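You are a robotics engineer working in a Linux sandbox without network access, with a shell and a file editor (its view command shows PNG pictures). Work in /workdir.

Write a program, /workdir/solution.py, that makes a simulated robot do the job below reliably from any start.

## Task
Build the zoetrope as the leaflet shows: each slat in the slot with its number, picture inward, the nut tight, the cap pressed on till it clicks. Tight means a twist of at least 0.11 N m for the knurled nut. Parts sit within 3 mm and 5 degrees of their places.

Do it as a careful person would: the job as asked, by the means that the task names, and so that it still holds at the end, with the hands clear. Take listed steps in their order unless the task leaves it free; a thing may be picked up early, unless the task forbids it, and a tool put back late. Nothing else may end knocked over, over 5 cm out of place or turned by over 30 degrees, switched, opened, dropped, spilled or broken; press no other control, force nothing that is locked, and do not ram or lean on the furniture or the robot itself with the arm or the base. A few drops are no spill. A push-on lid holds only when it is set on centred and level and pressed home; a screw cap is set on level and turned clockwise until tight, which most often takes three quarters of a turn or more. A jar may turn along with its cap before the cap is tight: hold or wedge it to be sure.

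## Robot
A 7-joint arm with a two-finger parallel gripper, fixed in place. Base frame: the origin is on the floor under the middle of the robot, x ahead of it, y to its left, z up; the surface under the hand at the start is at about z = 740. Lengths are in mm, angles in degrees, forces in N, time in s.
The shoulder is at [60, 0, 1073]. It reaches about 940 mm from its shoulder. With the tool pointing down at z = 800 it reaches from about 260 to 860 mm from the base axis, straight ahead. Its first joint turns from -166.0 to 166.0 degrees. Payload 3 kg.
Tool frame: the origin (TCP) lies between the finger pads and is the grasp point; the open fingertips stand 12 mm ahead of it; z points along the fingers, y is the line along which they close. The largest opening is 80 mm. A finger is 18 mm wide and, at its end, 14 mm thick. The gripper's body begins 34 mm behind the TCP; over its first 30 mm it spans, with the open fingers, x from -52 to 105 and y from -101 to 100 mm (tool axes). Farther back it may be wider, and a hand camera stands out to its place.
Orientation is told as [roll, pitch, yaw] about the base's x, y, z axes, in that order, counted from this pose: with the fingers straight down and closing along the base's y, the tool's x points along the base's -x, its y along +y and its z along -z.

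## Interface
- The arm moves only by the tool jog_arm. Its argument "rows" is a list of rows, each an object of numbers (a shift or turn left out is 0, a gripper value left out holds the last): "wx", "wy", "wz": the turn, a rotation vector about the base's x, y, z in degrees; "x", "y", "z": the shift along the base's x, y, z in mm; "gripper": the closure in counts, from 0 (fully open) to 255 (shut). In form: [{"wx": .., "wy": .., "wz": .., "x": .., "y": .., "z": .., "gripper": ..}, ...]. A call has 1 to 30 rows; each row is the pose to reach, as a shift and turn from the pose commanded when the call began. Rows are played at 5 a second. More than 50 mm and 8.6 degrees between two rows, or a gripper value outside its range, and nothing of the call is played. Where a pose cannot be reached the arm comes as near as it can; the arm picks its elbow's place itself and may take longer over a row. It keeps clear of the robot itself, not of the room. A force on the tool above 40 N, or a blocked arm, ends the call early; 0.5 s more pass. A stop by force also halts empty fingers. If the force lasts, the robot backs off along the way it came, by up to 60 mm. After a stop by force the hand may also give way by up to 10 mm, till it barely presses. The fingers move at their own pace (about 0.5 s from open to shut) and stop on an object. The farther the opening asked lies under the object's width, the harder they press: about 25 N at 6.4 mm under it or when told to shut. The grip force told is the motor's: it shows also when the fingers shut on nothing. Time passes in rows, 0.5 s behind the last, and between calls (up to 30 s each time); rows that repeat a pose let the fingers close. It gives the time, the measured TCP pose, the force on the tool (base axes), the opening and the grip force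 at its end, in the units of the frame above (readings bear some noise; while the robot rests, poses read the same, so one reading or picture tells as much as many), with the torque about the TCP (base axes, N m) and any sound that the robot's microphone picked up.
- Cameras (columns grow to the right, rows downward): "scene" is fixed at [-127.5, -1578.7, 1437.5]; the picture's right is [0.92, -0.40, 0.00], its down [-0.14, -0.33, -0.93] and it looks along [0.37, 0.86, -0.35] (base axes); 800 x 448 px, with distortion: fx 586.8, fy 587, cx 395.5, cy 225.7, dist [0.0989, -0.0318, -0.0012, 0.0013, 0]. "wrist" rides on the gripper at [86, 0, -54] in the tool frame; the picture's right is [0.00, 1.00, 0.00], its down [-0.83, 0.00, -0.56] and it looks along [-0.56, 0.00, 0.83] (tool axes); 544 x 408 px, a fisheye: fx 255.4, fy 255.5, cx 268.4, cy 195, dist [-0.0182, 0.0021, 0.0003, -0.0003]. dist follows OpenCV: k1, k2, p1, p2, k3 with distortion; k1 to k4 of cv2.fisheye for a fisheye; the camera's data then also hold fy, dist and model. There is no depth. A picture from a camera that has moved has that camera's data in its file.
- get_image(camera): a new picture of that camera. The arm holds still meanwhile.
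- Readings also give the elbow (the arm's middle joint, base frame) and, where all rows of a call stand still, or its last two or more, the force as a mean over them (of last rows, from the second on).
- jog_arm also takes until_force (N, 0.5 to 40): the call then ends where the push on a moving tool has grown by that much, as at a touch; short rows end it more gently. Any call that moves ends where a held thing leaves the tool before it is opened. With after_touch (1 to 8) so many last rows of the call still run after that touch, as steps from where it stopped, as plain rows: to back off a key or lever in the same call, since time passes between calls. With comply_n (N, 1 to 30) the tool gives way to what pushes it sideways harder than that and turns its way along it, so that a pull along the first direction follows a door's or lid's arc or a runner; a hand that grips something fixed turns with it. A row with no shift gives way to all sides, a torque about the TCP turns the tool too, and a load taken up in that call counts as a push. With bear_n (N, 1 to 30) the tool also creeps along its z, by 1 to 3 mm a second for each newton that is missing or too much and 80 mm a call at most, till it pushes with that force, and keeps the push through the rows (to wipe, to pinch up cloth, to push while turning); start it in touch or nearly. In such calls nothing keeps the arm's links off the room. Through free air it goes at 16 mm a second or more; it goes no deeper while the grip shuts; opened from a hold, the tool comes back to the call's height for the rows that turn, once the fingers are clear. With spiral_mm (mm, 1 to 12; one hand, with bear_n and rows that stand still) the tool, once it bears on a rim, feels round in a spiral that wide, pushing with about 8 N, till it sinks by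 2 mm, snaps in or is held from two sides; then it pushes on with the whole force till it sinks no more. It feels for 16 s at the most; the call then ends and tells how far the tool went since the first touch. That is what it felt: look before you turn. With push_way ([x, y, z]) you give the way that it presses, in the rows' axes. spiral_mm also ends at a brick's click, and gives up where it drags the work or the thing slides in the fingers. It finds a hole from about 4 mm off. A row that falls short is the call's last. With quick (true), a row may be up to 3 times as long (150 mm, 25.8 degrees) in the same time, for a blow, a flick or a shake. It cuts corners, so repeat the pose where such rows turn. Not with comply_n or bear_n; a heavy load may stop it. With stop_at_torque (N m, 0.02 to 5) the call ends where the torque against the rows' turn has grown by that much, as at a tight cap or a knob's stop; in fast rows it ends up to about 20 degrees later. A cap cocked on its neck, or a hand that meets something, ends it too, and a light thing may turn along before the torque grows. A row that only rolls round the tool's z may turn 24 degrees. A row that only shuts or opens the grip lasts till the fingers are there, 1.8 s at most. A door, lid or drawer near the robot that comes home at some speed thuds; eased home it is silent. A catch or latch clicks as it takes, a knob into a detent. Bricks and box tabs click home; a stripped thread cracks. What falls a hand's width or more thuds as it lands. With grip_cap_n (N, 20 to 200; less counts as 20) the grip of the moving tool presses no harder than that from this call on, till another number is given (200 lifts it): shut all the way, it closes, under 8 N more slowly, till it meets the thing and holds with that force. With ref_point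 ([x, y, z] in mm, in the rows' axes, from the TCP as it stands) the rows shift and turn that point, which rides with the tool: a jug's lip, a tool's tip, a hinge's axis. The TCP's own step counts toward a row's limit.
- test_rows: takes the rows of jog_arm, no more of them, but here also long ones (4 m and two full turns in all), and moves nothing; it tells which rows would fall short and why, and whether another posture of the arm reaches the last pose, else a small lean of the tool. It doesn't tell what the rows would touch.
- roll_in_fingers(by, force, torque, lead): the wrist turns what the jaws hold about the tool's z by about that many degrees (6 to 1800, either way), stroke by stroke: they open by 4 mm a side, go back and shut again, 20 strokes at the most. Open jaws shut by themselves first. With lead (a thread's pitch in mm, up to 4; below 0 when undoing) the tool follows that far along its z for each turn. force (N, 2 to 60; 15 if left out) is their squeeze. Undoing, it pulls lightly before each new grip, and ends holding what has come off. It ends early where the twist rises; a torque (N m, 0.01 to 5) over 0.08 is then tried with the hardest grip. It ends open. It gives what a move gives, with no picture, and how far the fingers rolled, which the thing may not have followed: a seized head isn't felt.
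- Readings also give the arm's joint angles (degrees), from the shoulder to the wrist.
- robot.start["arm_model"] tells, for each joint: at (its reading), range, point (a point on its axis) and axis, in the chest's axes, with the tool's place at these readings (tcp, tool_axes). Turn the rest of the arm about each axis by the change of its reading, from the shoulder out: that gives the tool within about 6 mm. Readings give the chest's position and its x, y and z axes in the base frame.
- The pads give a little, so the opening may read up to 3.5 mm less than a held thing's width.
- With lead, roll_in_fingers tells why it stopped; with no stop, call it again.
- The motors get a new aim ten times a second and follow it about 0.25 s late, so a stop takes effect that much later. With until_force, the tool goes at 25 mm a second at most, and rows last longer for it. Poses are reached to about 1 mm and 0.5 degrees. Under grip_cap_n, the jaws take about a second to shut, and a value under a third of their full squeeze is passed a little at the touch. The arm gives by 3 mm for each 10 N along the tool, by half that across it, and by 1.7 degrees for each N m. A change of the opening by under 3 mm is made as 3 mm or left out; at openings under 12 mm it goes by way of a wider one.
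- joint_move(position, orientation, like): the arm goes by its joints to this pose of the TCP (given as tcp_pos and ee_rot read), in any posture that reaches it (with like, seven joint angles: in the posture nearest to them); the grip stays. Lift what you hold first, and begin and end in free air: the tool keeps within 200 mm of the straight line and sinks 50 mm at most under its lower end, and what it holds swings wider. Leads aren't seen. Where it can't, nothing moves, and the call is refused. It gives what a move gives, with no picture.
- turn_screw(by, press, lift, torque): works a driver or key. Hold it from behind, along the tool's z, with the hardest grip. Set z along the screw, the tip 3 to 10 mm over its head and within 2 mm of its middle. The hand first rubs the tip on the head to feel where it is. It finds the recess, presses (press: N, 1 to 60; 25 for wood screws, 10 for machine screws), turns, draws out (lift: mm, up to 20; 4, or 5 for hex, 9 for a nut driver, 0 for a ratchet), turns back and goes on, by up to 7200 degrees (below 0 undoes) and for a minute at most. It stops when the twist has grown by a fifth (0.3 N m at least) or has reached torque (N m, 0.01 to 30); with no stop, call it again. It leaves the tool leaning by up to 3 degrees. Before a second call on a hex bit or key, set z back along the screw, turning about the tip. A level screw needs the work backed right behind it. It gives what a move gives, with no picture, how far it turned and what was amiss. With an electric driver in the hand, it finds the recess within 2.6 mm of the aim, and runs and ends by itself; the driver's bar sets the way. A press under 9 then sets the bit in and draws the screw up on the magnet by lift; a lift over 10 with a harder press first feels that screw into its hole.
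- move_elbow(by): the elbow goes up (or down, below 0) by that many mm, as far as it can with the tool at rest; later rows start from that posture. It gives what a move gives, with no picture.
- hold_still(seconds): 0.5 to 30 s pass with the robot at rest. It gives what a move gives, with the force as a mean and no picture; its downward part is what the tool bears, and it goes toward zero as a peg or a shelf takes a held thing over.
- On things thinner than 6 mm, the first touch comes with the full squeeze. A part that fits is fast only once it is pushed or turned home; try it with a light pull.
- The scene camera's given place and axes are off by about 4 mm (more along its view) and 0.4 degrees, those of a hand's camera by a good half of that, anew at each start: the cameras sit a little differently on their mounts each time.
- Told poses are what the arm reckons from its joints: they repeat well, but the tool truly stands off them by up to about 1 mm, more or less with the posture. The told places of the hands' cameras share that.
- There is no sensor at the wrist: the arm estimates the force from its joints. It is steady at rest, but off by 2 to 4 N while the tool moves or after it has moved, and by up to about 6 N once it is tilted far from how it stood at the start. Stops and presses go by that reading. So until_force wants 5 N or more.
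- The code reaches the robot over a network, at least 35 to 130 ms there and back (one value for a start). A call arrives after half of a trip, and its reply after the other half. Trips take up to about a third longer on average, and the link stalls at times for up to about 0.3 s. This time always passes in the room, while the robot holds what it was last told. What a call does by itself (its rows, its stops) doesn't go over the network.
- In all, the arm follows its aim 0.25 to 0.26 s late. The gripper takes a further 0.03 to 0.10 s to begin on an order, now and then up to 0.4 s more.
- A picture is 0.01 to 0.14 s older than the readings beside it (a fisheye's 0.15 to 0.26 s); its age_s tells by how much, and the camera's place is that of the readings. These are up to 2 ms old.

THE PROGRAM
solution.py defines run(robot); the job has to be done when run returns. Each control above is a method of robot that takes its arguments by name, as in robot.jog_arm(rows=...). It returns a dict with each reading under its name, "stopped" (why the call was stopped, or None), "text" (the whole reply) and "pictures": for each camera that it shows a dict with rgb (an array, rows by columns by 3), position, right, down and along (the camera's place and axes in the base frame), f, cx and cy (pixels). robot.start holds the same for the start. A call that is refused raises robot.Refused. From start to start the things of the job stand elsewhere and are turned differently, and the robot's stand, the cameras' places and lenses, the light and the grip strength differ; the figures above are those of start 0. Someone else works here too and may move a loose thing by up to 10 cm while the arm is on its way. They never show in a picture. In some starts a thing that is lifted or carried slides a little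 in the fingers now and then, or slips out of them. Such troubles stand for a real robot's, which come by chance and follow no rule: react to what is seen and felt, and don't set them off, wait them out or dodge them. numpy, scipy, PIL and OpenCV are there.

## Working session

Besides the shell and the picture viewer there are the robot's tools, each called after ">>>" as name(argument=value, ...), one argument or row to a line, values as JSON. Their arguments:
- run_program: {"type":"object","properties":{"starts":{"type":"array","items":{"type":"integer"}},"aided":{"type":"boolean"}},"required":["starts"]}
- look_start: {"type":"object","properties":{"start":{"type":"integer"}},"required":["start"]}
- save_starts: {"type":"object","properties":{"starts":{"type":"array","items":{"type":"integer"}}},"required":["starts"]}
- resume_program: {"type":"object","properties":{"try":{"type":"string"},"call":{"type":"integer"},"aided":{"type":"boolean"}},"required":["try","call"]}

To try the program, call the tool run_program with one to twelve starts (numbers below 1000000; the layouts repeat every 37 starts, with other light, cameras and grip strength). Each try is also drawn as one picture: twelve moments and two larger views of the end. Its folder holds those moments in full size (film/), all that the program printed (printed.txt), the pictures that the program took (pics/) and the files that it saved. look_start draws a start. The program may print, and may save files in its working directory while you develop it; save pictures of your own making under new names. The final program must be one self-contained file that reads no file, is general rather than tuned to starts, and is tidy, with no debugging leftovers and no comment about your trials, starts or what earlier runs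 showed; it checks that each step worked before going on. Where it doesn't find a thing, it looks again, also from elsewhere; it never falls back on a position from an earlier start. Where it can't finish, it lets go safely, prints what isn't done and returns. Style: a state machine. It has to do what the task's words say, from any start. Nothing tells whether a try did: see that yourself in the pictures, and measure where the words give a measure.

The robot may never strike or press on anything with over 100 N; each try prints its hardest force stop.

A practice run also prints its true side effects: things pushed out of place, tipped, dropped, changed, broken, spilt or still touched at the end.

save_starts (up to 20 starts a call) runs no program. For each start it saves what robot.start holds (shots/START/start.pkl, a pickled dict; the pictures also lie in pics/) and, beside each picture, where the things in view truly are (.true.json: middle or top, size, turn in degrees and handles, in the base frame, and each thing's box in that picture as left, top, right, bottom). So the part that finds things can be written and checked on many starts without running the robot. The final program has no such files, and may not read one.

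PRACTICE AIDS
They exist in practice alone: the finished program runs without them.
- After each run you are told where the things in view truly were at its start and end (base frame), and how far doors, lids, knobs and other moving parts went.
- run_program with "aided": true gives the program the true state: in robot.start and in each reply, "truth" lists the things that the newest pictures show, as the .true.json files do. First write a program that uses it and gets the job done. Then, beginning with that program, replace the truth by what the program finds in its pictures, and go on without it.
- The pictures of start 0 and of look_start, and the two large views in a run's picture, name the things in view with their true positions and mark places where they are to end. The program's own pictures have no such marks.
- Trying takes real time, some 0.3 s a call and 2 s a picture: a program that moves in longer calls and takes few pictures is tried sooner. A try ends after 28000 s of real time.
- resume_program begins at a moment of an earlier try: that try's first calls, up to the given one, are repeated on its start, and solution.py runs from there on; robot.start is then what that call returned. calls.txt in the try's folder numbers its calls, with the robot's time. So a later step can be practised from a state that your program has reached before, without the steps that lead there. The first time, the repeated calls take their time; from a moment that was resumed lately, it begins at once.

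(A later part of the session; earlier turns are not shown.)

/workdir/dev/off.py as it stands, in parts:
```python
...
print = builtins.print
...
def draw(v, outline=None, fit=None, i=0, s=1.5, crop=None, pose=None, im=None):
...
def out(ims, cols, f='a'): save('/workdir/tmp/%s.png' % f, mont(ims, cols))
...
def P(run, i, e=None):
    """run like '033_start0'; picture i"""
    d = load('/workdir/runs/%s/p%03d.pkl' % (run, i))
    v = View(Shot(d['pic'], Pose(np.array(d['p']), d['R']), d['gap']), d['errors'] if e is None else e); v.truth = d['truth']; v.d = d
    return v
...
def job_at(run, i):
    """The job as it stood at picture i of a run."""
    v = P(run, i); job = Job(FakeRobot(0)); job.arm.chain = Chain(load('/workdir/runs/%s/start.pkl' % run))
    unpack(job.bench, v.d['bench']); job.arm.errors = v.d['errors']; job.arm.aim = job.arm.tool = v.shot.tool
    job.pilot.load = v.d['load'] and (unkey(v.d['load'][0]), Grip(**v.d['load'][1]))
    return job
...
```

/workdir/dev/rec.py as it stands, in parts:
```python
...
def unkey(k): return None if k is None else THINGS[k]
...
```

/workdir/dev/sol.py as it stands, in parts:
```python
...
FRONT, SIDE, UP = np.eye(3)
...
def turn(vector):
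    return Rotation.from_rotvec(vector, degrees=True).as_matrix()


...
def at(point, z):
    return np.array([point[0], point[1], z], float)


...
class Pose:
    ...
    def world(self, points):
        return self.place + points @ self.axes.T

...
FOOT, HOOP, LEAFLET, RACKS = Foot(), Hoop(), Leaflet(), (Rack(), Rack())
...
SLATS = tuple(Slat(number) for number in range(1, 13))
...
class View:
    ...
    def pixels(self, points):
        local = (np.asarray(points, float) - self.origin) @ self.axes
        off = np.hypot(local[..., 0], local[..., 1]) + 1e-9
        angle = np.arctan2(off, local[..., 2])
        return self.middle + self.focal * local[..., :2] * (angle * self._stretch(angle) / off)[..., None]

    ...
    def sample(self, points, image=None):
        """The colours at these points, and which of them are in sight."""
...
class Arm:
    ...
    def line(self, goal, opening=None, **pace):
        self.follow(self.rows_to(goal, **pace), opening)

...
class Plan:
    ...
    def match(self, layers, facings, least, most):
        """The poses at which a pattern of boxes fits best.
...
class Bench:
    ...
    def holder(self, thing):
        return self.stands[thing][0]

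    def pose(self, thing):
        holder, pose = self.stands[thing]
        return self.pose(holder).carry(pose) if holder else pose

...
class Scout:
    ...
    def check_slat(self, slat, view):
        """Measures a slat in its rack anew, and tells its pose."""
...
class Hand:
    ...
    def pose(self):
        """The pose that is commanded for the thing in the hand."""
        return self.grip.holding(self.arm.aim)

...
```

>>> run_program(
  starts=[7,12,13,15,17,18,20,22,23,26,28,30],
  aided=true,
)

```text
start 7: the program ran to its end; ended at 335 s after 226 calls; force stops 0; side effects: none; picture: runs/040_start7/film.png
truly, at the start (base frame, mm): iron foot middle [562.0, 465.0, 809.0], turned -42.0 degrees; wooden column middle [137.0, 790.0, 758.0], turned -94.0 degrees; slotted drum disk middle [211.0, 519.0, 757.0], turned -40.0 degrees; nylon collar middle [612.0, 44.0, 744.0], turned 120.0 degrees; picture slat middle [682.0, 298.0, 794.0], turned -36.0 degrees; picture slat middle [284.0, 685.0, 794.0], turned -42.0 degrees; picture slat middle [766.0, 237.0, 794.0], turned -36.0 degrees; picture slat middle [361.0, 616.0, 794.0], turned -42.0 degrees; picture slat middle [439.0, 547.0, 794.0], turned -42.0 degrees; picture slat middle [851.0, 176.0, 794.0], turned -36.0 degrees; picture slat middle [245.0, 720.0, 794.0], turned -42.0 degrees; picture slat middle [724.0, 267.0, 794.0], turned -36.0 degrees; picture slat middle [400.0, 582.0, 794.0], turned -42.0 degrees; picture slat middle [809.0, 206.0, 794.0], turned -36.0 degrees; picture slat middle [323.0, 651.0, 794.0], turned -42.0 degrees; picture slat middle [640.0, 328.0, 794.0], turned -36.0 degrees
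truly, at the end (base frame, mm): iron foot middle [562.0, 465.0, 809.0], turned -42.0 degrees; wooden column middle [137.0, 790.0, 758.0], turned -94.0 degrees; thrust bearing middle [379.0, 717.0, 745.0], turned 103.0 degrees; slotted drum disk middle [211.0, 519.0, 757.0], turned -40.0 degrees; nylon collar middle [612.0, 44.0, 744.0], turned 120.0 degrees; picture slat middle [682.0, 298.0, 794.0], turned -36.0 degrees; picture slat middle [284.0, 685.0, 794.0], turned -42.0 degrees; picture slat middle [766.0, 237.0, 794.0], turned -36.0 degrees; picture slat middle [361.0, 616.0, 794.0], turned -42.0 degrees; picture slat middle [439.0, 547.0, 794.0], turned -42.0 degrees; picture slat middle [756.0, 255.0, 779.0], turned 77.0 degrees; picture slat middle [245.0, 720.0, 794.0], turned -43.0 degrees; picture slat middle [724.0, 267.0, 794.0], turned -36.0 degrees; picture slat middle [400.0, 582.0, 794.0], turned -42.0 degrees; picture slat middle [809.0, 206.0, 794.0], turned -36.0 degrees; picture slat middle [323.0, 651.0, 794.0], turned -42.0 degrees

start 12: the program ran to its end; ended at 289 s after 199 calls; force stops 0; side effects: none; picture: runs/040_start12/film.png
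truly, at the start (base frame, mm): iron foot middle [375.0, 322.0, 809.0], turned 73.0 degrees; wooden column middle [108.0, 622.0, 758.0], turned 71.0 degrees; slotted drum disk middle [223.0, 470.0, 757.0], turned -45.0 degrees; nylon collar middle [674.0, 43.0, 744.0], turned 22.0 degrees; picture slat middle [622.0, 344.0, 794.0], turned -46.0 degrees; picture slat middle [326.0, 676.0, 794.0], turned -43.0 degrees; picture slat middle [695.0, 270.0, 794.0], turned -46.0 degrees; picture slat middle [403.0, 605.0, 794.0], turned -43.0 degrees; picture slat middle [479.0, 534.0, 794.0], turned -43.0 degrees; picture slat middle [768.0, 196.0, 794.0], turned -46.0 degrees; picture slat middle [288.0, 712.0, 794.0], turned -43.0 degrees; picture slat middle [658.0, 307.0, 794.0], turned -46.0 degrees; picture slat middle [441.0, 570.0, 794.0], turned -43.0 degrees; picture slat middle [731.0, 233.0, 794.0], turned -46.0 degrees; picture slat middle [365.0, 641.0, 794.0], turned -43.0 degrees; picture slat middle [585.0, 381.0, 794.0], turned -46.0 degrees
truly, at the end (base frame, mm): iron foot middle [375.0, 322.0, 809.0], turned 73.0 degrees; wooden column middle [71.0, 589.0, 758.0], turned 75.0 degrees; thrust bearing middle [198.0, 600.0, 745.0], turned 59.0 degrees; slotted drum disk middle [223.0, 470.0, 757.0], turned -45.0 degrees; picture slat middle [621.0, 344.0, 794.0], turned -45.0 degrees; picture slat middle [326.0, 675.0, 794.0], turned -43.0 degrees; picture slat middle [402.0, 605.0, 794.0], turned -43.0 degrees; picture slat middle [479.0, 534.0, 794.0], turned -43.0 degrees; picture slat middle [767.0, 196.0, 794.0], turned -45.0 degrees; picture slat middle [288.0, 711.0, 794.0], turned -43.0 degrees; picture slat middle [581.0, 310.0, 788.0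], turned -46.0 degrees; picture slat middle [440.0, 570.0, 794.0], turned -43.0 degrees; picture slat middle [364.0, 640.0, 794.0], turned -43.0 degrees; picture slat middle [585.0, 381.0, 794.0], turned -45.0 degrees; rim hoop middle [556.0, 159.0, 747.0], turned -25.0 degrees; slat holder middle [383.0, 622.0, 749.0], turned -43.0 degrees

start 13: the program ran to its end; ended at 330 s after 232 calls; force stops 0; side effects: none; picture: runs/040_start13/film.png
truly, at the start (base frame, mm): iron foot middle [455.0, 307.0, 809.0], turned 147.0 degrees; wooden column middle [108.0, 658.0, 758.0], turned -151.0 degrees; thrust bearing middle [338.0, 433.0, 745.0], turned -93.0 degrees; slotted drum disk middle [153.0, 381.0, 757.0], turned 128.0 degrees; nylon collar middle [597.0, -101.0, 744.0], turned -133.0 degrees; picture slat middle [669.0, 238.0, 794.0], turned -48.0 degrees; picture slat middle [230.0, 665.0, 794.0], turned -39.0 degrees; picture slat middle [739.0, 162.0, 794.0], turned -48.0 degrees; picture slat middle [310.0, 599.0, 794.0], turned -39.0 degrees; picture slat middle [391.0, 532.0, 794.0], turned -39.0 degrees; picture slat middle [809.0, 85.0, 794.0], turned -48.0 degrees; picture slat middle [190.0, 698.0, 794.0], turned -39.0 degrees; picture slat middle [704.0, 200.0, 794.0], turned -48.0 degrees; picture slat middle [351.0, 565.0, 794.0], turned -39.0 degrees; picture slat middle [774.0, 123.0, 794.0], turned -48.0 degrees; picture slat middle [270.0, 632.0, 794.0], turned -39.0 degrees
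truly, at the end (base frame, mm): iron foot middle [455.0, 307.0, 809.0], turned 147.0 degrees; wooden column middle [108.0, 658.0, 758.0], turned -151.0 degrees; thrust bearing middle [363.0, 405.0, 745.0], turned -93.0 degrees; slotted drum disk middle [153.0, 381.0, 757.0], turned 128.0 degrees; nylon collar middle [597.0, -101.0, 744.0], turned -133.0 degrees; picture slat middle [669.0, 238.0, 794.0], turned -48.0 degrees; picture slat middle [230.0, 664.0, 794.0], turned -40.0 degrees; picture slat middle [674.0, 136.0, 759.0], turned -46.0 degrees; picture slat middle [310.0, 598.0, 794.0], turned -40.0 degrees; picture slat middle [409.0, 469.0, 788.0], turned -40.0 degrees; picture slat middle [809.0, 85.0, 794.0], turned -48.0 degrees; picture slat middle [190.0, 698.0, 794.0], turned -40.0 degrees; picture slat middle [704.0, 200.0, 794.0], turned -48.0 degrees; picture slat middle [350.0, 565.0, 794.0], turned -40.0 degrees; picture slat middle [774.0, 123.0, 794.0], turned -48.0 degrees; picture slat middle [270.0, 631.0, 794.0], turned -40.0 degrees

start 15: the program ran to its end; ended at 348 s after 230 calls; force stops 0; side effects: none; picture: runs/040_start15/film.png
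truly, at the start (base frame, mm): iron foot middle [524.0, -27.0, 809.0], turned 171.0 degrees; wooden column middle [458.0, 508.0, 758.0], turned 15.0 degrees; thrust bearing middle [462.0, 357.0, 745.0], turned 52.0 degrees; slotted drum disk middle [379.0, 183.0, 757.0], turned 79.0 degrees; nylon collar middle [642.0, -170.0, 744.0], turned 136.0 degrees; picture slat middle [570.0, -227.0, 794.0], turned -91.0 degrees; picture slat middle [556.0, 322.0, 794.0], turned -86.0 degrees; picture slat middle [569.0, -331.0, 794.0], turned -91.0 degrees; picture slat middle [563.0, 218.0, 794.0], turned -86.0 degrees; picture slat middle [571.0, 115.0, 794.0], turned -86.0 degrees; picture slat middle [567.0, -435.0, 794.0], turned -91.0 degrees; picture slat middle [552.0, 374.0, 794.0], turned -86.0 degrees; picture slat middle [569.0, -279.0, 794.0], turned -91.0 degrees; picture slat middle [567.0, 166.0, 794.0], turned -86.0 degrees; picture slat middle [568.0, -383.0, 794.0], turned -91.0 degrees; picture slat middle [559.0, 270.0, 794.0], turned -86.0 degrees
truly, at the end (base frame, mm):

start 17: the program ran to its end; ended at 350 s after 234 calls; force stops 0; side effects: none; picture: runs/040_start17/film.png
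truly, at the start (base frame, mm): iron foot middle [477.0, -155.0, 809.0], turned -97.0 degrees; wooden column middle [592.0, 331.0, 758.0], turned -25.0 degrees; thrust bearing middle [290.0, 334.0, 745.0], turned -180.0 degrees; slotted drum disk middle [384.0, 96.0, 757.0], turned -89.0 degrees; nylon collar middle [447.0, -604.0, 744.0], turned 31.0 degrees; picture slat middle [563.0, -342.0, 794.0], turned -89.0 degrees; picture slat middle [552.0, 188.0, 794.0], turned -80.0 degrees; picture slat middle [565.0, -446.0, 794.0], turned -89.0 degrees; picture slat middle [569.0, 86.0, 794.0], turned -80.0 degrees; picture slat middle [587.0, -17.0, 794.0], turned -80.0 degrees; picture slat middle [566.0, -550.0, 794.0], turned -89.0 degrees; picture slat middle [543.0, 239.0, 794.0], turned -80.0 degrees; picture slat middle [564.0, -394.0, 794.0], turned -89.0 degrees; picture slat middle [578.0, 34.0, 794.0], turned -80.0 degrees; picture slat middle [565.0, -498.0, 794.0], turned -89.0 degrees; picture slat middle [561.0, 137.0, 794.0], turned -80.0 degrees
truly, at the end (base frame, mm): iron foot middle [477.0, -155.0, 809.0], turned -97.0 degrees; wooden column middle [596.0, 258.0, 758.0], turned -81.0 degrees; thrust bearing middle [290.0, 334.0, 745.0], turned -180.0 degrees; slotted drum disk middle [384.0, 96.0, 757.0], turned -89.0 degrees; picture slat middle [563.0, -342.0, 794.0], turned -89.0 degrees; picture slat middle [552.0, 188.0, 794.0], turned -80.0 degrees; picture slat middle [569.0, 86.0, 794.0], turned -80.0 degrees; picture slat middle [554.0, -139.0, 760.0], turned -80.0 degrees; picture slat middle [543.0, 239.0, 794.0], turned -80.0 degrees; picture slat middle [465.0, -322.0, 755.0], turned -68.0 degrees; picture slat middle [578.0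, 34.0, 794.0], turned -80.0 degrees; picture slat middle [560.0, 137.0, 794.0], turned -80.0 degrees; picture slat middle [562.0, -290.0, 794.0], turned -89.0 degrees; rim hoop middle [415.0, -376.0, 747.0], turned -179.0 degrees; slat holder middle [565.0, 111.0, 749.0], turned -80.0 degrees; zoetrope leaflet middle [778.0, -240.0, 873.0], turned -102.0 degrees

start 18: the program ran to its end; ended at 332 s after 227 calls; force stops 0; side effects: none; picture: runs/040_start18/film.png
truly, at the start (base frame, mm): iron foot middle [406.0, 477.0, 809.0], turned -58.0 degrees; wooden column middle [-37.0, 676.0, 758.0], turned 179.0 degrees; thrust bearing middle [271.0, 767.0, 745.0], turned -1.0 degrees; slotted drum disk middle [109.0, 568.0, 757.0], turned 54.0 degrees; nylon collar middle [656.0, -6.0, 744.0], turned -130.0 degrees; picture slat middle [614.0, 346.0, 794.0], turned -37.0 degrees; picture slat middle [173.0, 750.0, 794.0], turned -48.0 degrees; picture slat middle [697.0, 283.0, 794.0], turned -37.0 degrees; picture slat middle [242.0, 673.0, 794.0], turned -48.0 degrees; picture slat middle [312.0, 595.0, 794.0], turned -48.0 degrees; picture slat middle [780.0, 221.0, 794.0], turned -37.0 degrees; picture slat middle [138.0, 789.0, 794.0], turned -48.0 degrees; picture slat middle [656.0, 315.0, 794.0], turned -37.0 degrees; picture slat middle [277.0, 634.0, 794.0], turned -48.0 degrees; picture slat middle [739.0, 252.0, 794.0], turned -37.0 degrees; picture slat middle [208.0, 712.0, 794.0], turned -48.0 degrees
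truly, at the end (base frame, mm): iron foot middle [406.0, 477.0, 809.0], turned -58.0 degrees; wooden column middle [-37.0, 676.0, 758.0], turned 179.0 degrees; thrust bearing middle [271.0, 767.0, 745.0], turned -1.0 degrees; slotted drum disk middle [109.0, 568.0, 757.0], turned 54.0 degrees; picture slat middle [614.0, 346.0, 794.0], turned -37.0 degrees; picture slat middle [173.0, 750.0, 794.0], turned -48.0 degrees; picture slat middle [697.0, 283.0, 794.0], turned -37.0 degrees; picture slat middle [149.0, 564.0, 748.0], turned -10.0 degrees; picture slat middle [312.0, 595.0, 794.0], turned -48.0 degrees; picture slat middle [778.0, 219.0, 794.0], turned -37.0 degrees; picture slat middle [138.0, 789.0, 794.0], turned -48.0 degrees; picture slat middle [656.0, 315.0, 794.0], turned -37.0 degrees; picture slat middle [277.0, 634.0, 794.0], turned -48.0 degrees; picture slat middle [739.0, 252.0, 794.0], turned -37.0 degrees; picture slat middle [208.0, 712.0, 794.0], turned -48.0 degrees; picture slat middle [573.0, 378.0, 794.0], turned -37.0 degrees

start 20: the program ran to its end; ended at 349 s after 231 calls; force stops 0; side effects: none; picture: runs/040_start20/film.png
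truly, at the start (base frame, mm): iron foot middle [414.0, 378.0, 809.0], turned 141.0 degrees; wooden column middle [105.0, 702.0, 758.0], turned 101.0 degrees; thrust bearing middle [283.0, 426.0, 745.0], turned 90.0 degrees; slotted drum disk middle [202.0, 568.0, 757.0], turned -41.0 degrees; nylon collar middle [656.0, 135.0, 744.0], turned 153.0 degrees; picture slat middle [628.0, 405.0, 794.0], turned -54.0 degrees; picture slat middle [326.0, 711.0, 794.0], turned -53.0 degrees; picture slat middle [689.0, 320.0, 794.0], turned -54.0 degrees; picture slat middle [389.0, 628.0, 794.0], turned -53.0 degrees; picture slat middle [452.0, 545.0, 794.0], turned -53.0 degrees; picture slat middle [750.0, 236.0, 794.0], turned -54.0 degrees; picture slat middle [294.0, 752.0, 794.0], turned -53.0 degrees; picture slat middle [658.0, 363.0, 794.0], turned -54.0 degrees; picture slat middle [420.0, 587.0, 794.0], turned -53.0 degrees; picture slat middle [719.0, 278.0, 794.0], turned -54.0 degrees; picture slat middle [357.0, 669.0, 794.0], turned -53.0 degrees
truly, at the end (base frame, mm): iron foot middle [414.0, 378.0, 809.0], turned 141.0 degrees; wooden column middle [98.0, 687.0, 758.0], turned 101.0 degrees; thrust bearing middle [283.0, 426.0, 745.0], turned 90.0 degrees; slotted drum disk middle [202.0, 568.0, 757.0], turned -41.0 degrees; picture slat middle [627.0, 405.0, 794.0], turned -54.0 degrees; picture slat middle [338.0, 595.0, 742.0], turned -136.0 degrees; picture slat middle [689.0, 320.0, 794.0], turned -54.0 degrees; picture slat middle [389.0, 628.0, 794.0], turned -53.0 degrees; picture slat middle [452.0, 545.0, 794.0], turned -53.0 degrees; picture slat middle [750.0, 236.0, 794.0], turned -54.0 degrees; picture slat middle [294.0, 752.0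, 794.0], turned -53.0 degrees; picture slat middle [580.0, 333.0, 752.0], turned -53.0 degrees; picture slat middle [420.0, 587.0, 794.0], turned -53.0 degrees; picture slat middle [719.0, 278.0, 794.0], turned -54.0 degrees; picture slat middle [359.0, 670.0, 794.0], turned -53.0 degrees; picture slat middle [597.0, 447.0, 794.0], turned -54.0 degrees

start 22: the program ran to its end; ended at 334 s after 230 calls; force stops 0; side effects: none; picture: runs/040_start22/film.png
truly, at the start (base frame, mm): iron foot middle [364.0, 430.0, 809.0], turned -61.0 degrees; wooden column middle [-20.0, 698.0, 758.0], turned 13.0 degrees; slotted drum disk middle [142.0, 537.0, 757.0], turned -40.0 degrees; nylon collar middle [611.0, 51.0, 744.0], turned -138.0 degrees; picture slat middle [571.0, 371.0, 794.0], turned -50.0 degrees; picture slat middle [210.0, 758.0, 794.0], turned -47.0 degrees; picture slat middle [638.0, 292.0, 794.0], turned -50.0 degrees; picture slat middle [280.0, 682.0, 794.0], turned -47.0 degrees; picture slat middle [351.0, 605.0, 794.0], turned -47.0 degrees; picture slat middle [706.0, 212.0, 794.0], turned -50.0 degrees; picture slat middle [174.0, 797.0, 794.0], turned -47.0 degrees; picture slat middle [605.0, 331.0, 794.0], turned -50.0 degrees; picture slat middle [316.0, 644.0, 794.0], turned -47.0 degrees; picture slat middle [672.0, 252.0, 794.0], turned -50.0 degrees; picture slat middle [245.0, 720.0, 794.0], turned -47.0 degrees; picture slat middle [538.0, 411.0, 794.0], turned -50.0 degrees
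truly, at the end (base frame, mm): iron foot middle [364.0, 430.0, 809.0], turned -61.0 degrees; wooden column middle [-20.0, 698.0, 758.0], turned 13.0 degrees; thrust bearing middle [43.0, 809.0, 745.0], turned 101.0 degrees; slotted drum disk middle [142.0, 537.0, 757.0], turned -40.0 degrees; nylon collar middle [611.0, 51.0, 744.0], turned -138.0 degrees; picture slat middle [571.0, 371.0, 794.0], turned -50.0 degrees; picture slat middle [210.0, 758.0, 794.0], turned -47.0 degrees; picture slat middle [638.0, 291.0, 794.0], turned -50.0 degrees; picture slat middle [280.0, 682.0, 794.0], turned -47.0 degrees; picture slat middle [352.0, 607.0, 794.0], turned -47.0 degrees; picture slat middle [660.0, 255.0, 806.0], turned -50.0 degrees; picture slat middle [174.0, 796.0, 794.0], turned -47.0 degrees; picture slat middle [605.0, 331.0, 794.0], turned -50.0 degrees; picture slat middle [348.0, 577.0, 784.0], turned -47.0 degrees; picture slat middle [673.0, 253.0, 794.0], turned -50.0 degrees; picture slat middle [245.0, 720.0, 794.0], turned -47.0 degrees

start 23: the program ran to its end; ended at 331 s after 222 calls; force stops 0; side effects: none; picture: runs/040_start23/film.png
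truly, at the start (base frame, mm): iron foot middle [493.0, -27.0, 809.0], turned -172.0 degrees; wooden column middle [558.0, 406.0, 758.0], turned -156.0 degrees; thrust bearing middle [498.0, 507.0, 745.0], turned 20.0 degrees; slotted drum disk middle [436.0, 214.0, 757.0], turned -93.0 degrees; nylon collar middle [324.0, -272.0, 744.0], turned 73.0 degrees; picture slat middle [650.0, -225.0, 794.0], turned -89.0 degrees; picture slat middle [656.0, 365.0, 794.0], turned -88.0 degrees; picture slat middle [652.0, -329.0, 794.0], turned -89.0 degrees; picture slat middle [659.0, 261.0, 794.0], turned -88.0 degrees; picture slat middle [662.0, 157.0, 794.0], turned -88.0 degrees; picture slat middle [655.0, -433.0, 794.0], turned -89.0 degrees; picture slat middle [654.0, 417.0, 794.0], turned -88.0 degrees; picture slat middle [651.0, -277.0, 794.0], turned -89.0 degrees; picture slat middle [660.0, 209.0, 794.0], turned -88.0 degrees; picture slat middle [653.0, -381.0, 794.0], turned -89.0 degrees; picture slat middle [657.0, 313.0, 794.0], turned -88.0 degrees
truly, at the end (base frame, mm): iron foot middle [493.0, -27.0, 809.0], turned -172.0 degrees; wooden column middle [558.0, 406.0, 758.0], turned -156.0 degrees; thrust bearing middle [498.0, 507.0, 745.0], turned 20.0 degrees; slotted drum disk middle [436.0, 214.0, 757.0], turned -93.0 degrees; picture slat middle [650.0, -225.0, 794.0], turned -89.0 degrees; picture slat middle [656.0, 365.0, 794.0], turned -88.0 degrees; picture slat middle [652.0, -329.0, 794.0], turned -89.0 degrees; picture slat middle [659.0, 261.0, 794.0], turned -88.0 degrees; picture slat middle [662.0, 157.0, 794.0], turned -88.0 degrees; picture slat middle [654.0, -432.0, 794.0], turned -89.0 degrees; picture slat middle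 [654.0, 417.0, 794.0], turned -88.0 degrees; picture slat middle [651.0, -277.0, 794.0], turned -89.0 degrees; picture slat middle [660.0, 209.0, 794.0], turned -88.0 degrees; picture slat middle [651.0, -380.0, 794.0], turned -89.0 degrees; picture slat middle [657.0, 313.0, 794.0], turned -88.0 degrees; picture slat middle [649.0, -173.0, 794.0], turned -89.0 degrees

start 26: the program ran to its end; ended at 286 s after 201 calls; force stops 0; side effects: none; picture: runs/040_start26/film.png
truly, at the start (base frame, mm): iron foot middle [388.0, 279.0, 809.0], turned -177.0 degrees; wooden column middle [79.0, 555.0, 758.0], turned -131.0 degrees; slotted drum disk middle [187.0, 428.0, 757.0], turned 35.0 degrees; nylon collar middle [648.0, 153.0, 744.0], turned 33.0 degrees; picture slat middle [679.0, 231.0, 794.0], turned -39.0 degrees; picture slat middle [245.0, 640.0, 794.0], turned -47.0 degrees; picture slat middle [760.0, 165.0, 794.0], turned -39.0 degrees; picture slat middle [316.0, 563.0, 794.0], turned -47.0 degrees; picture slat middle [387.0, 487.0, 794.0], turned -47.0 degrees; picture slat middle [840.0, 99.0, 794.0], turned -39.0 degrees; picture slat middle [210.0, 678.0, 794.0], turned -47.0 degrees; picture slat middle [720.0, 198.0, 794.0], turned -39.0 degrees; picture slat middle [351.0, 525.0, 794.0], turned -47.0 degrees; picture slat middle [800.0, 132.0, 794.0], turned -39.0 degrees; picture slat middle [281.0, 601.0, 794.0], turned -47.0 degrees; picture slat middle [639.0, 264.0, 794.0], turned -39.0 degrees
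truly, at the end (base frame, mm): iron foot middle [388.0, 279.0, 809.0], turned -177.0 degrees; wooden column middle [79.0, 555.0, 758.0], turned -131.0 degrees; thrust bearing middle [37.0, 474.0, 745.0], turned -145.0 degrees; slotted drum disk middle [186.0, 428.0, 757.0], turned 35.0 degrees; picture slat middle [681.0, 233.0, 794.0], turned -40.0 degrees; picture slat middle [245.0, 639.0, 794.0], turned -47.0 degrees; picture slat middle [759.0, 165.0, 794.0], turned -40.0 degrees; picture slat middle [316.0, 563.0, 794.0], turned -47.0 degrees; picture slat middle [326.0, 423.0, 752.0], turned -64.0 degrees; picture slat middle [839.0, 98.0, 794.0], turned -40.0 degrees; picture slat middle [210.0, 678.0, 794.0], turned -47.0 degrees; picture slat middle [721.0, 200.0, 794.0], turned -40.0 degrees; picture slat middle [351.0, 525.0, 794.0], turned -47.0 degrees; picture slat middle [799.0, 131.0, 794.0], turned -40.0 degrees; picture slat middle [281.0, 601.0, 794.0], turned -47.0 degrees; picture slat middle [647.0, 255.0, 798.0], turned -39.0 degrees

start 28: the program ran to its end; ended at 339 s after 228 calls; force stops 0; side effects: none; picture: runs/040_start28/film.png
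truly, at the start (base frame, mm): iron foot middle [400.0, -101.0, 809.0], turned -98.0 degrees; wooden column middle [401.0, 309.0, 758.0], turned 88.0 degrees; thrust bearing middle [466.0, 378.0, 745.0], turned -17.0 degrees; slotted drum disk middle [383.0, 141.0, 757.0], turned -94.0 degrees; nylon collar middle [387.0, -473.0, 744.0], turned -149.0 degrees; picture slat middle [610.0, -274.0, 794.0], turned -93.0 degrees; picture slat middle [549.0, 299.0, 794.0], turned -84.0 degrees; picture slat middle [604.0, -378.0, 794.0], turned -93.0 degrees; picture slat middle [561.0, 195.0, 794.0], turned -84.0 degrees; picture slat middle [572.0, 92.0, 794.0], turned -84.0 degrees; picture slat middle [598.0, -482.0, 794.0], turned -93.0 degrees; picture slat middle [543.0, 350.0, 794.0], turned -84.0 degrees; picture slat middle [607.0, -326.0, 794.0], turned -93.0 degrees; picture slat middle [566.0, 144.0, 794.0], turned -84.0 degrees; picture slat middle [601.0, -430.0, 794.0], turned -93.0 degrees; picture slat middle [555.0, 247.0, 794.0], turned -84.0 degrees
truly, at the end (base frame, mm): iron foot middle [400.0, -101.0, 809.0], turned -98.0 degrees; wooden column middle [391.0, 294.0, 758.0], turned 88.0 degrees; thrust bearing middle [466.0, 378.0, 745.0], turned -17.0 degrees; slotted drum disk middle [383.0, 141.0, 757.0], turned -94.0 degrees; picture slat middle [610.0, -274.0, 794.0], turned -93.0 degrees; picture slat middle [549.0, 299.0, 794.0], turned -84.0 degrees; picture slat middle [604.0, -378.0, 794.0], turned -93.0 degrees; picture slat middle [560.0, 195.0, 794.0], turned -84.0 degrees; picture slat middle [572.0, 92.0, 794.0], turned -84.0 degrees; picture slat middle [543.0, 350.0, 794.0], turned -84.0 degrees; picture slat middle [607.0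, -326.0, 794.0], turned -93.0 degrees; picture slat middle [566.0, 144.0, 794.0], turned -84.0 degrees; picture slat middle [601.0, -430.0, 794.0], turned -93.0 degrees; picture slat middle [555.0, 247.0, 794.0], turned -84.0 degrees; picture slat middle [613.0, -222.0, 794.0], turned -93.0 degrees; rim hoop middle [431.0, -306.0, 747.0], turned -95.0 degrees

start 30: the program ran to its end; ended at 353 s after 224 calls; force stops 0; side effects: none; picture: runs/040_start30/film.png
truly, at the start (base frame, mm): iron foot middle [365.0, 269.0, 809.0], turned -33.0 degrees; wooden column middle [109.0, 574.0, 758.0], turned -135.0 degrees; slotted drum disk middle [191.0, 433.0, 757.0], turned -45.0 degrees; nylon collar middle [790.0, 335.0, 744.0], turned -109.0 degrees; picture slat middle [659.0, 244.0, 794.0], turned -49.0 degrees; picture slat middle [269.0, 595.0, 794.0], turned -46.0 degrees; picture slat middle [727.0, 165.0, 794.0], turned -49.0 degrees; picture slat middle [341.0, 520.0, 794.0], turned -46.0 degrees; picture slat middle [413.0, 445.0, 794.0], turned -46.0 degrees; picture slat middle [795.0, 87.0, 794.0], turned -49.0 degrees; picture slat middle [233.0, 632.0, 794.0], turned -46.0 degrees; picture slat middle [693.0, 205.0, 794.0], turned -49.0 degrees; picture slat middle [377.0, 482.0, 794.0], turned -46.0 degrees; picture slat middle [761.0, 126.0, 794.0], turned -49.0 degrees; picture slat middle [305.0, 557.0, 794.0], turned -46.0 degrees; picture slat middle [625.0, 283.0, 794.0], turned -49.0 degrees
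truly, at the end (base frame, mm): iron foot middle [365.0, 269.0, 809.0], turned -33.0 degrees; wooden column middle [130.0, 623.0, 758.0], turned -135.0 degrees; thrust bearing middle [284.0, 739.0, 745.0], turned 165.0 degrees; slotted drum disk middle [191.0, 433.0, 757.0], turned -45.0 degrees; picture slat middle [658.0, 244.0, 794.0], turned -49.0 degrees; picture slat middle [269.0, 595.0, 794.0], turned -46.0 degrees; picture slat middle [726.0, 165.0, 794.0], turned -49.0 degrees; picture slat middle [341.0, 520.0, 794.0], turned -46.0 degrees; picture slat middle [413.0, 445.0, 794.0], turned -46.0 degrees; picture slat middle [795.0, 87.0, 794.0], turned -49.0 degrees; picture slat middle [233.0, 631.0, 794.0], turned -46.0 degrees; picture slat middle [692.0, 204.0, 794.0], turned -49.0 degrees; picture slat middle [377.0, 482.0, 794.0], turned -46.0 degrees; picture slat middle [760.0, 126.0, 794.0], turned -49.0 degrees; picture slat middle [305.0, 557.0, 794.0], turned -46.0 degrees; picture slat middle [591.0, 322.0, 774.0], turned 131.0 degrees
```

```bash
cd /workdir; for d in runs/040_start*; do echo == $d; grep -v "heard: thud\|   grip\|HAND" $d/log.txt | cut -c1-230; done
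```

```text
== runs/040_start12
DROP 1 bearing 25 31 [199.7, 599.4, 903.6] [([198.0, 600.0, 745.0], 59.0, 0)]
DROP 13 slat 8 33 39 [581.4, 309.5, 978.8] []
DROP 7 slat 2 40 46 [325.9, 673.9, 924.6] []
END calls 199 done 0
== runs/040_start13
DROP 5 cap 23 29 [360.4, 77.4, 820.6] []
DROP 1 bearing 31 37 [363.9, 403.8, 902.4] [([363.0, 405.0, 745.0], -93.0, 0)]
DROP 10 slat 5 39 45 [409.9, 467.0, 977.0] []
DROP 8 slat 3 47 53 [714.7, 172.1, 977.2] [([674.0, 136.0, 759.0], -46.0, 93)]
END calls 232 done 0
== runs/040_start15
DROP 0 column 23 29 [457.2, 507.9, 902.5] []
DROP 4 nut 30 36 [311.3, -453.3, 873.0] []
DROP 7 slat 2 37 43 [554.6, 321.8, 971.8] []
DROP 6 slat 1 45 51 [558.2, -180.6, 978.1] []
END calls 230 done 0
== runs/040_start17
DROP 0 column 24 30 [573.5, 253.8, 914.9] [([596.0, 258.0, 758.0], -81.0, 90)]
DROP 1 bearing 31 37 [289.6, 334.7, 895.8] [([290.0, 334.0, 745.0], -180.0, 0)]
DROP 13 slat 8 39 45 [535.0, -314.3, 977.5] [([465.0, -322.0, 755.0], -68.0, 103)]
DROP 10 slat 5 47 53 [541.7, -72.2, 977.0] [([554.0, -139.0, 760.0], -80.0, 90), ([465.0, -322.0, 755.0], -68.0, 103)]
END calls 234 done 0
== runs/040_start18
DROP 5 cap 23 29 [718.7, 145.6, 872.2] []
DROP 4 nut 30 36 [575.7, 75.1, 904.5] []
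DROP 11 slat 6 37 43 [779.5, 220.0, 980.0] [([778.0, 219.0, 794.0], -37.0, 4)]
DROP 9 slat 4 45 51 [282.7, 623.6, 977.5] [([149.0, 564.0, 748.0], -10.0, 90), ([778.0, 219.0, 794.0], -37.0, 4)]
END calls 227 done 0
== runs/040_start20
DROP 0 column 23 29 [104.9, 702.5, 890.0] [([98.0, 687.0, 758.0], 101.0, 0)]
DROP 3 collar 30 36 [656.5, 135.6, 846.6] [([657.0, 134.0, 745.0], 153.0, 0)]
DROP 13 slat 8 38 44 [627.8, 364.4, 977.2] [([580.0, 333.0, 752.0], -53.0, 81)]
DROP 7 slat 2 46 52 [331.7, 687.0, 977.3] [([338.0, 595.0, 742.0], -136.0, 90), ([580.0, 333.0, 752.0], -53.0, 81)]
END calls 231 done 0
== runs/040_start22
DROP 5 cap 23 29 [761.4, 152.8, 812.4] []
DROP 1 bearing 30 36 [44.0, 807.2, 817.4] [([43.0, 809.0, 745.0], 101.0, 0)]
DROP 14 slat 9 38 44 [333.8, 560.8, 978.0] [([352.0, 607.0, 794.0], -47.0, 4), ([348.0, 577.0, 784.0], -47.0, 27)]
DROP 11 slat 6 46 52 [651.9, 243.1, 978.8] [([352.0, 607.0, 794.0], -47.0, 4), ([660.0, 255.0, 806.0], -50.0, 12), ([348.0, 577.0, 784.0], -47.0, 27), ([673.0, 253.0, 794.0], -50.0, 4)]
END calls 230 done 0
== runs/040_start23
DROP 5 cap 23 29 [326.5, -376.7, 867.9] []
DROP 4 nut 30 36 [336.9, -88.0, 835.4] []
DROP 15 slat 10 37 43 [652.7, -381.2, 958.1] [([651.0, -380.0, 794.0], -89.0, 4)]
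DROP 9 slat 4 44 50 [659.1, 260.2, 936.2] [([651.0, -380.0, 794.0], -89.0, 4)]
END calls 222 done 0
== runs/040_start26
DROP 5 cap 24 30 [669.4, 50.3, 905.3] []
DROP 17 slat 12 32 38 [639.2, 263.4, 910.3] [([681.0, 233.0, 794.0], -40.0, 4), ([721.0, 200.0, 794.0], -40.0, 4)]
DROP 10 slat 5 40 46 [386.3, 464.6, 977.3] [([681.0, 233.0, 794.0], -40.0, 4), ([326.0, 423.0, 752.0], -64.0, 80), ([721.0, 200.0, 794.0], -40.0, 4), ([647.0, 255.0, 798.0], -39.0, 17)]
END calls 201 done 0
== runs/040_start28
DROP 0 column 23 29 [400.7, 308.8, 902.9] [([391.0, 294.0, 758.0], 88.0, 0)]
DROP 4 nut 30 36 [302.5, -514.3, 825.6] []
DROP 11 slat 6 38 44 [581.6, -452.7, 977.0] [([508.0, -446.0, 742.0], -96.0, 90)]
DROP 10 slat 5 45 51 [571.1, 92.0, 917.2] [([508.0, -446.0, 742.0], -96.0, 90)]
END calls 228 done 0
== runs/040_start30
DROP 0 column 23 29 [109.0, 574.2, 849.3] [([130.0, 623.0, 758.0], -135.0, 0)]
DROP 4 nut 30 36 [739.2, -50.6, 898.9] []
DROP 17 slat 12 37 43 [624.4, 282.7, 987.7] []
DROP 12 slat 7 44 50 [232.5, 632.1, 984.1] [([591.0, 322.0, 774.0], 131.0, 107)]
END calls 224 done 0
== runs/040_start7
DROP 5 cap 23 29 [714.2, 149.2, 841.6] []
DROP 4 nut 30 36 [762.5, 0.2, 835.5] []
DROP 12 slat 7 37 43 [244.7, 720.1, 1006.5] []
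DROP 11 slat 6 45 51 [808.9, 218.5, 977.6] [([756.0, 255.0, 779.0], 77.0, 90)]
END calls 226 done 0
```

```bash
cd /workdir/dev; cat > drops.py <<'E'
from off import *
import re, ast
def drops():
    for d in sorted(glob.glob('/workdir/runs/040_start*'), key=lambda d:int(d.split('start')[1])):
        for l in open(d+'/log.txt'):
            m=re.match(r'DROP (\d+) (.*?) (\d+) (\d+) (\[.*?\]) ',l)
            if m: yield os.path.basename(d), unkey(int(m[1])), int(m[3]), int(m[4]), np.array(ast.literal_eval(m[5]))
E
cat > t13.py <<'E'
from drops import *
kind=sys.argv[1]; ims=[]
for run,thing,a,b,p in drops():
    if (thing in SLATS)!=(kind=='s'): continue
    vs=[P(run,i) for i in range(a,b)]
    c=at(p,770)
    v=vs[0] if kind=='s' else vs[3]
    im=draw(v,s=1.0 if kind=='s' else 1.3); q=(v.pixels(c)*(1.0 if kind=='s' else 1.3)).astype(int); h=140
    im=np.pad(im,((h,h),(h,h),(0,0)))[q[1]:q[1]+2*h,q[0]:q[0]+2*h].copy()
    cv2.putText(im,'%s %s'%(run[9:],thing.name),(3,14),0,.5,(255,255,0),2); ims.append(im)
out(ims,6,kind)
E
python3 t13.py s; python3 t13.py r
```

```text
(no output)
```

View /workdir/tmp/s.png

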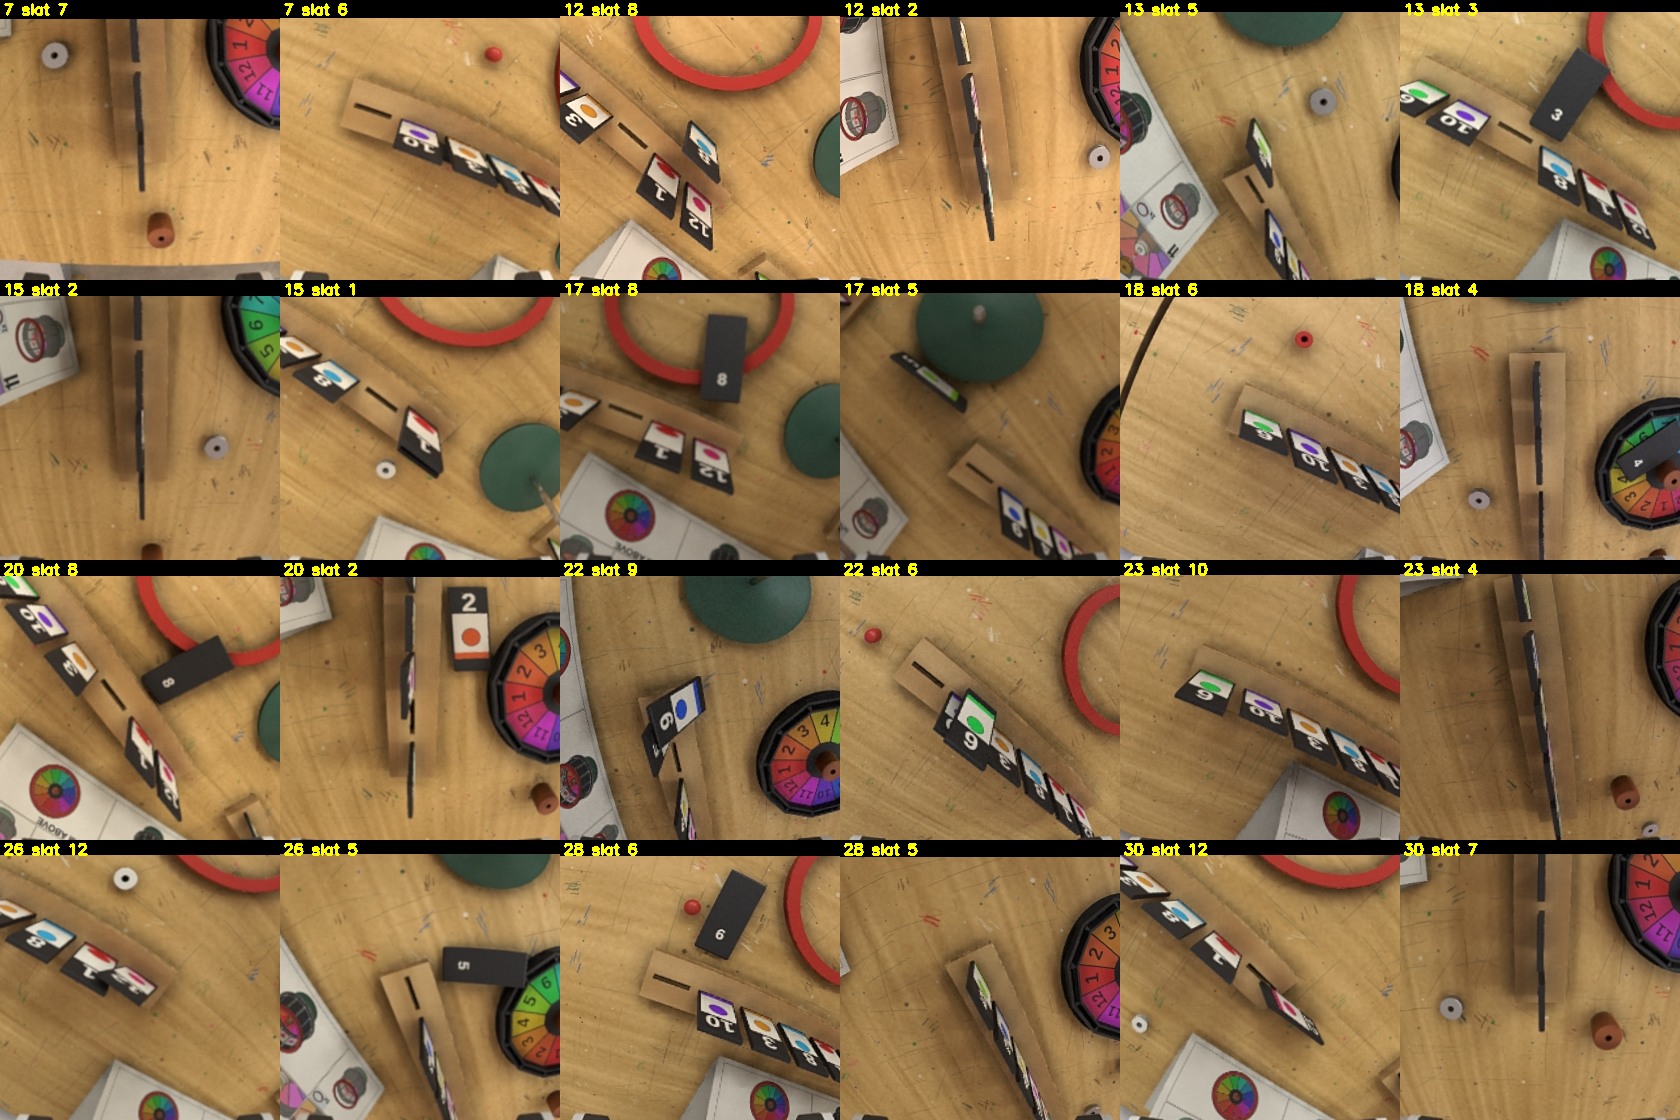

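View /workdir/tmp/r.png

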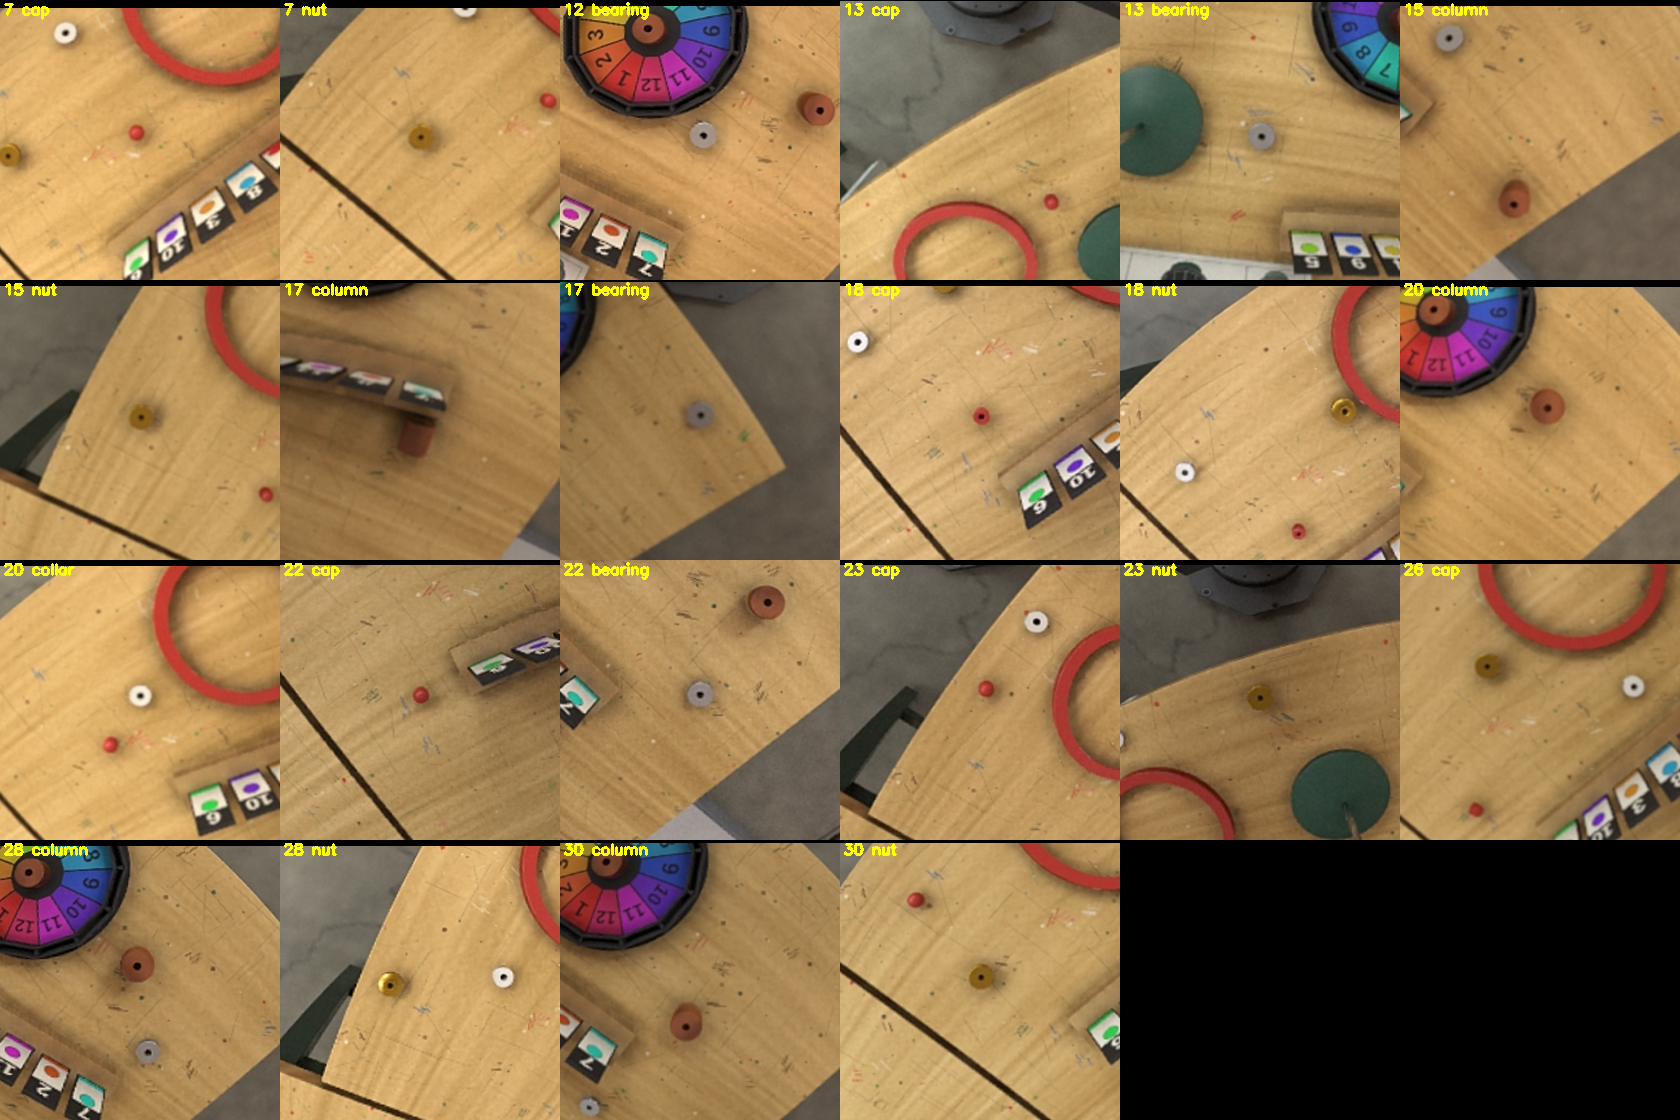

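```bash
cd /workdir/dev; cat > t13.py <<'E'
from off import *
run='039_start5'; ims={}
for f in sorted(glob.glob('/workdir/runs/%s/p*.pkl'%run))[38:]:
    i=int(f[-7:-4]); job=job_at(run,i); b=job.bench; v=P(run,i); s=b.next
    if s in SLATS and not job.pilot.load and b.holder(s) in RACKS:
        try: pose=job.scout.check_slat(s,v)
        except Lost: continue
        z,y=np.mgrid[102:-6:-.25,-26:26:.25]
        ims[s.number]=v.sample(pose.world(np.stack([np.full_like(y,2.5),y,z],-1)))[0].astype(np.uint8)
job=job_at(run,79); v=P(run,79)
v=P('040_start28',38)
from drops import *
z,y=np.mgrid[102:-6:-.25,-26:26:.25]
t=[t for t in v.truth if t['tilt']>80 and 'slat' in t['name']][0]; print(t)
best=None
for sgn in (1,-1):
  R=turn((t['yaw'])*UP); 
  pts=np.array(t['centre'])+[0,0,2.5]+y[...,None]*R[:,0]+sgn*(z[...,None]-48)*R[:,1]
  ims[20+sgn]=v.sample(pts)[0].astype(np.uint8)
for im in ims.values():
    for zz in range(0,100,10): cv2.line(im,(0,int((102-zz)*4)),(12,int((102-zz)*4)),(0,255,0),1)
out([ims[k] for k in sorted(ims)],7)
E
python3 t13.py
```

```text
{'name': 'picture slat', 'centre': [508.0, -446.0, 742.0], 'size': [41.0, 5.0, 96.0], 'yaw': -96.0, 'tilt': 90, 'foot_top_z': [740.0, 745.0]}
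```

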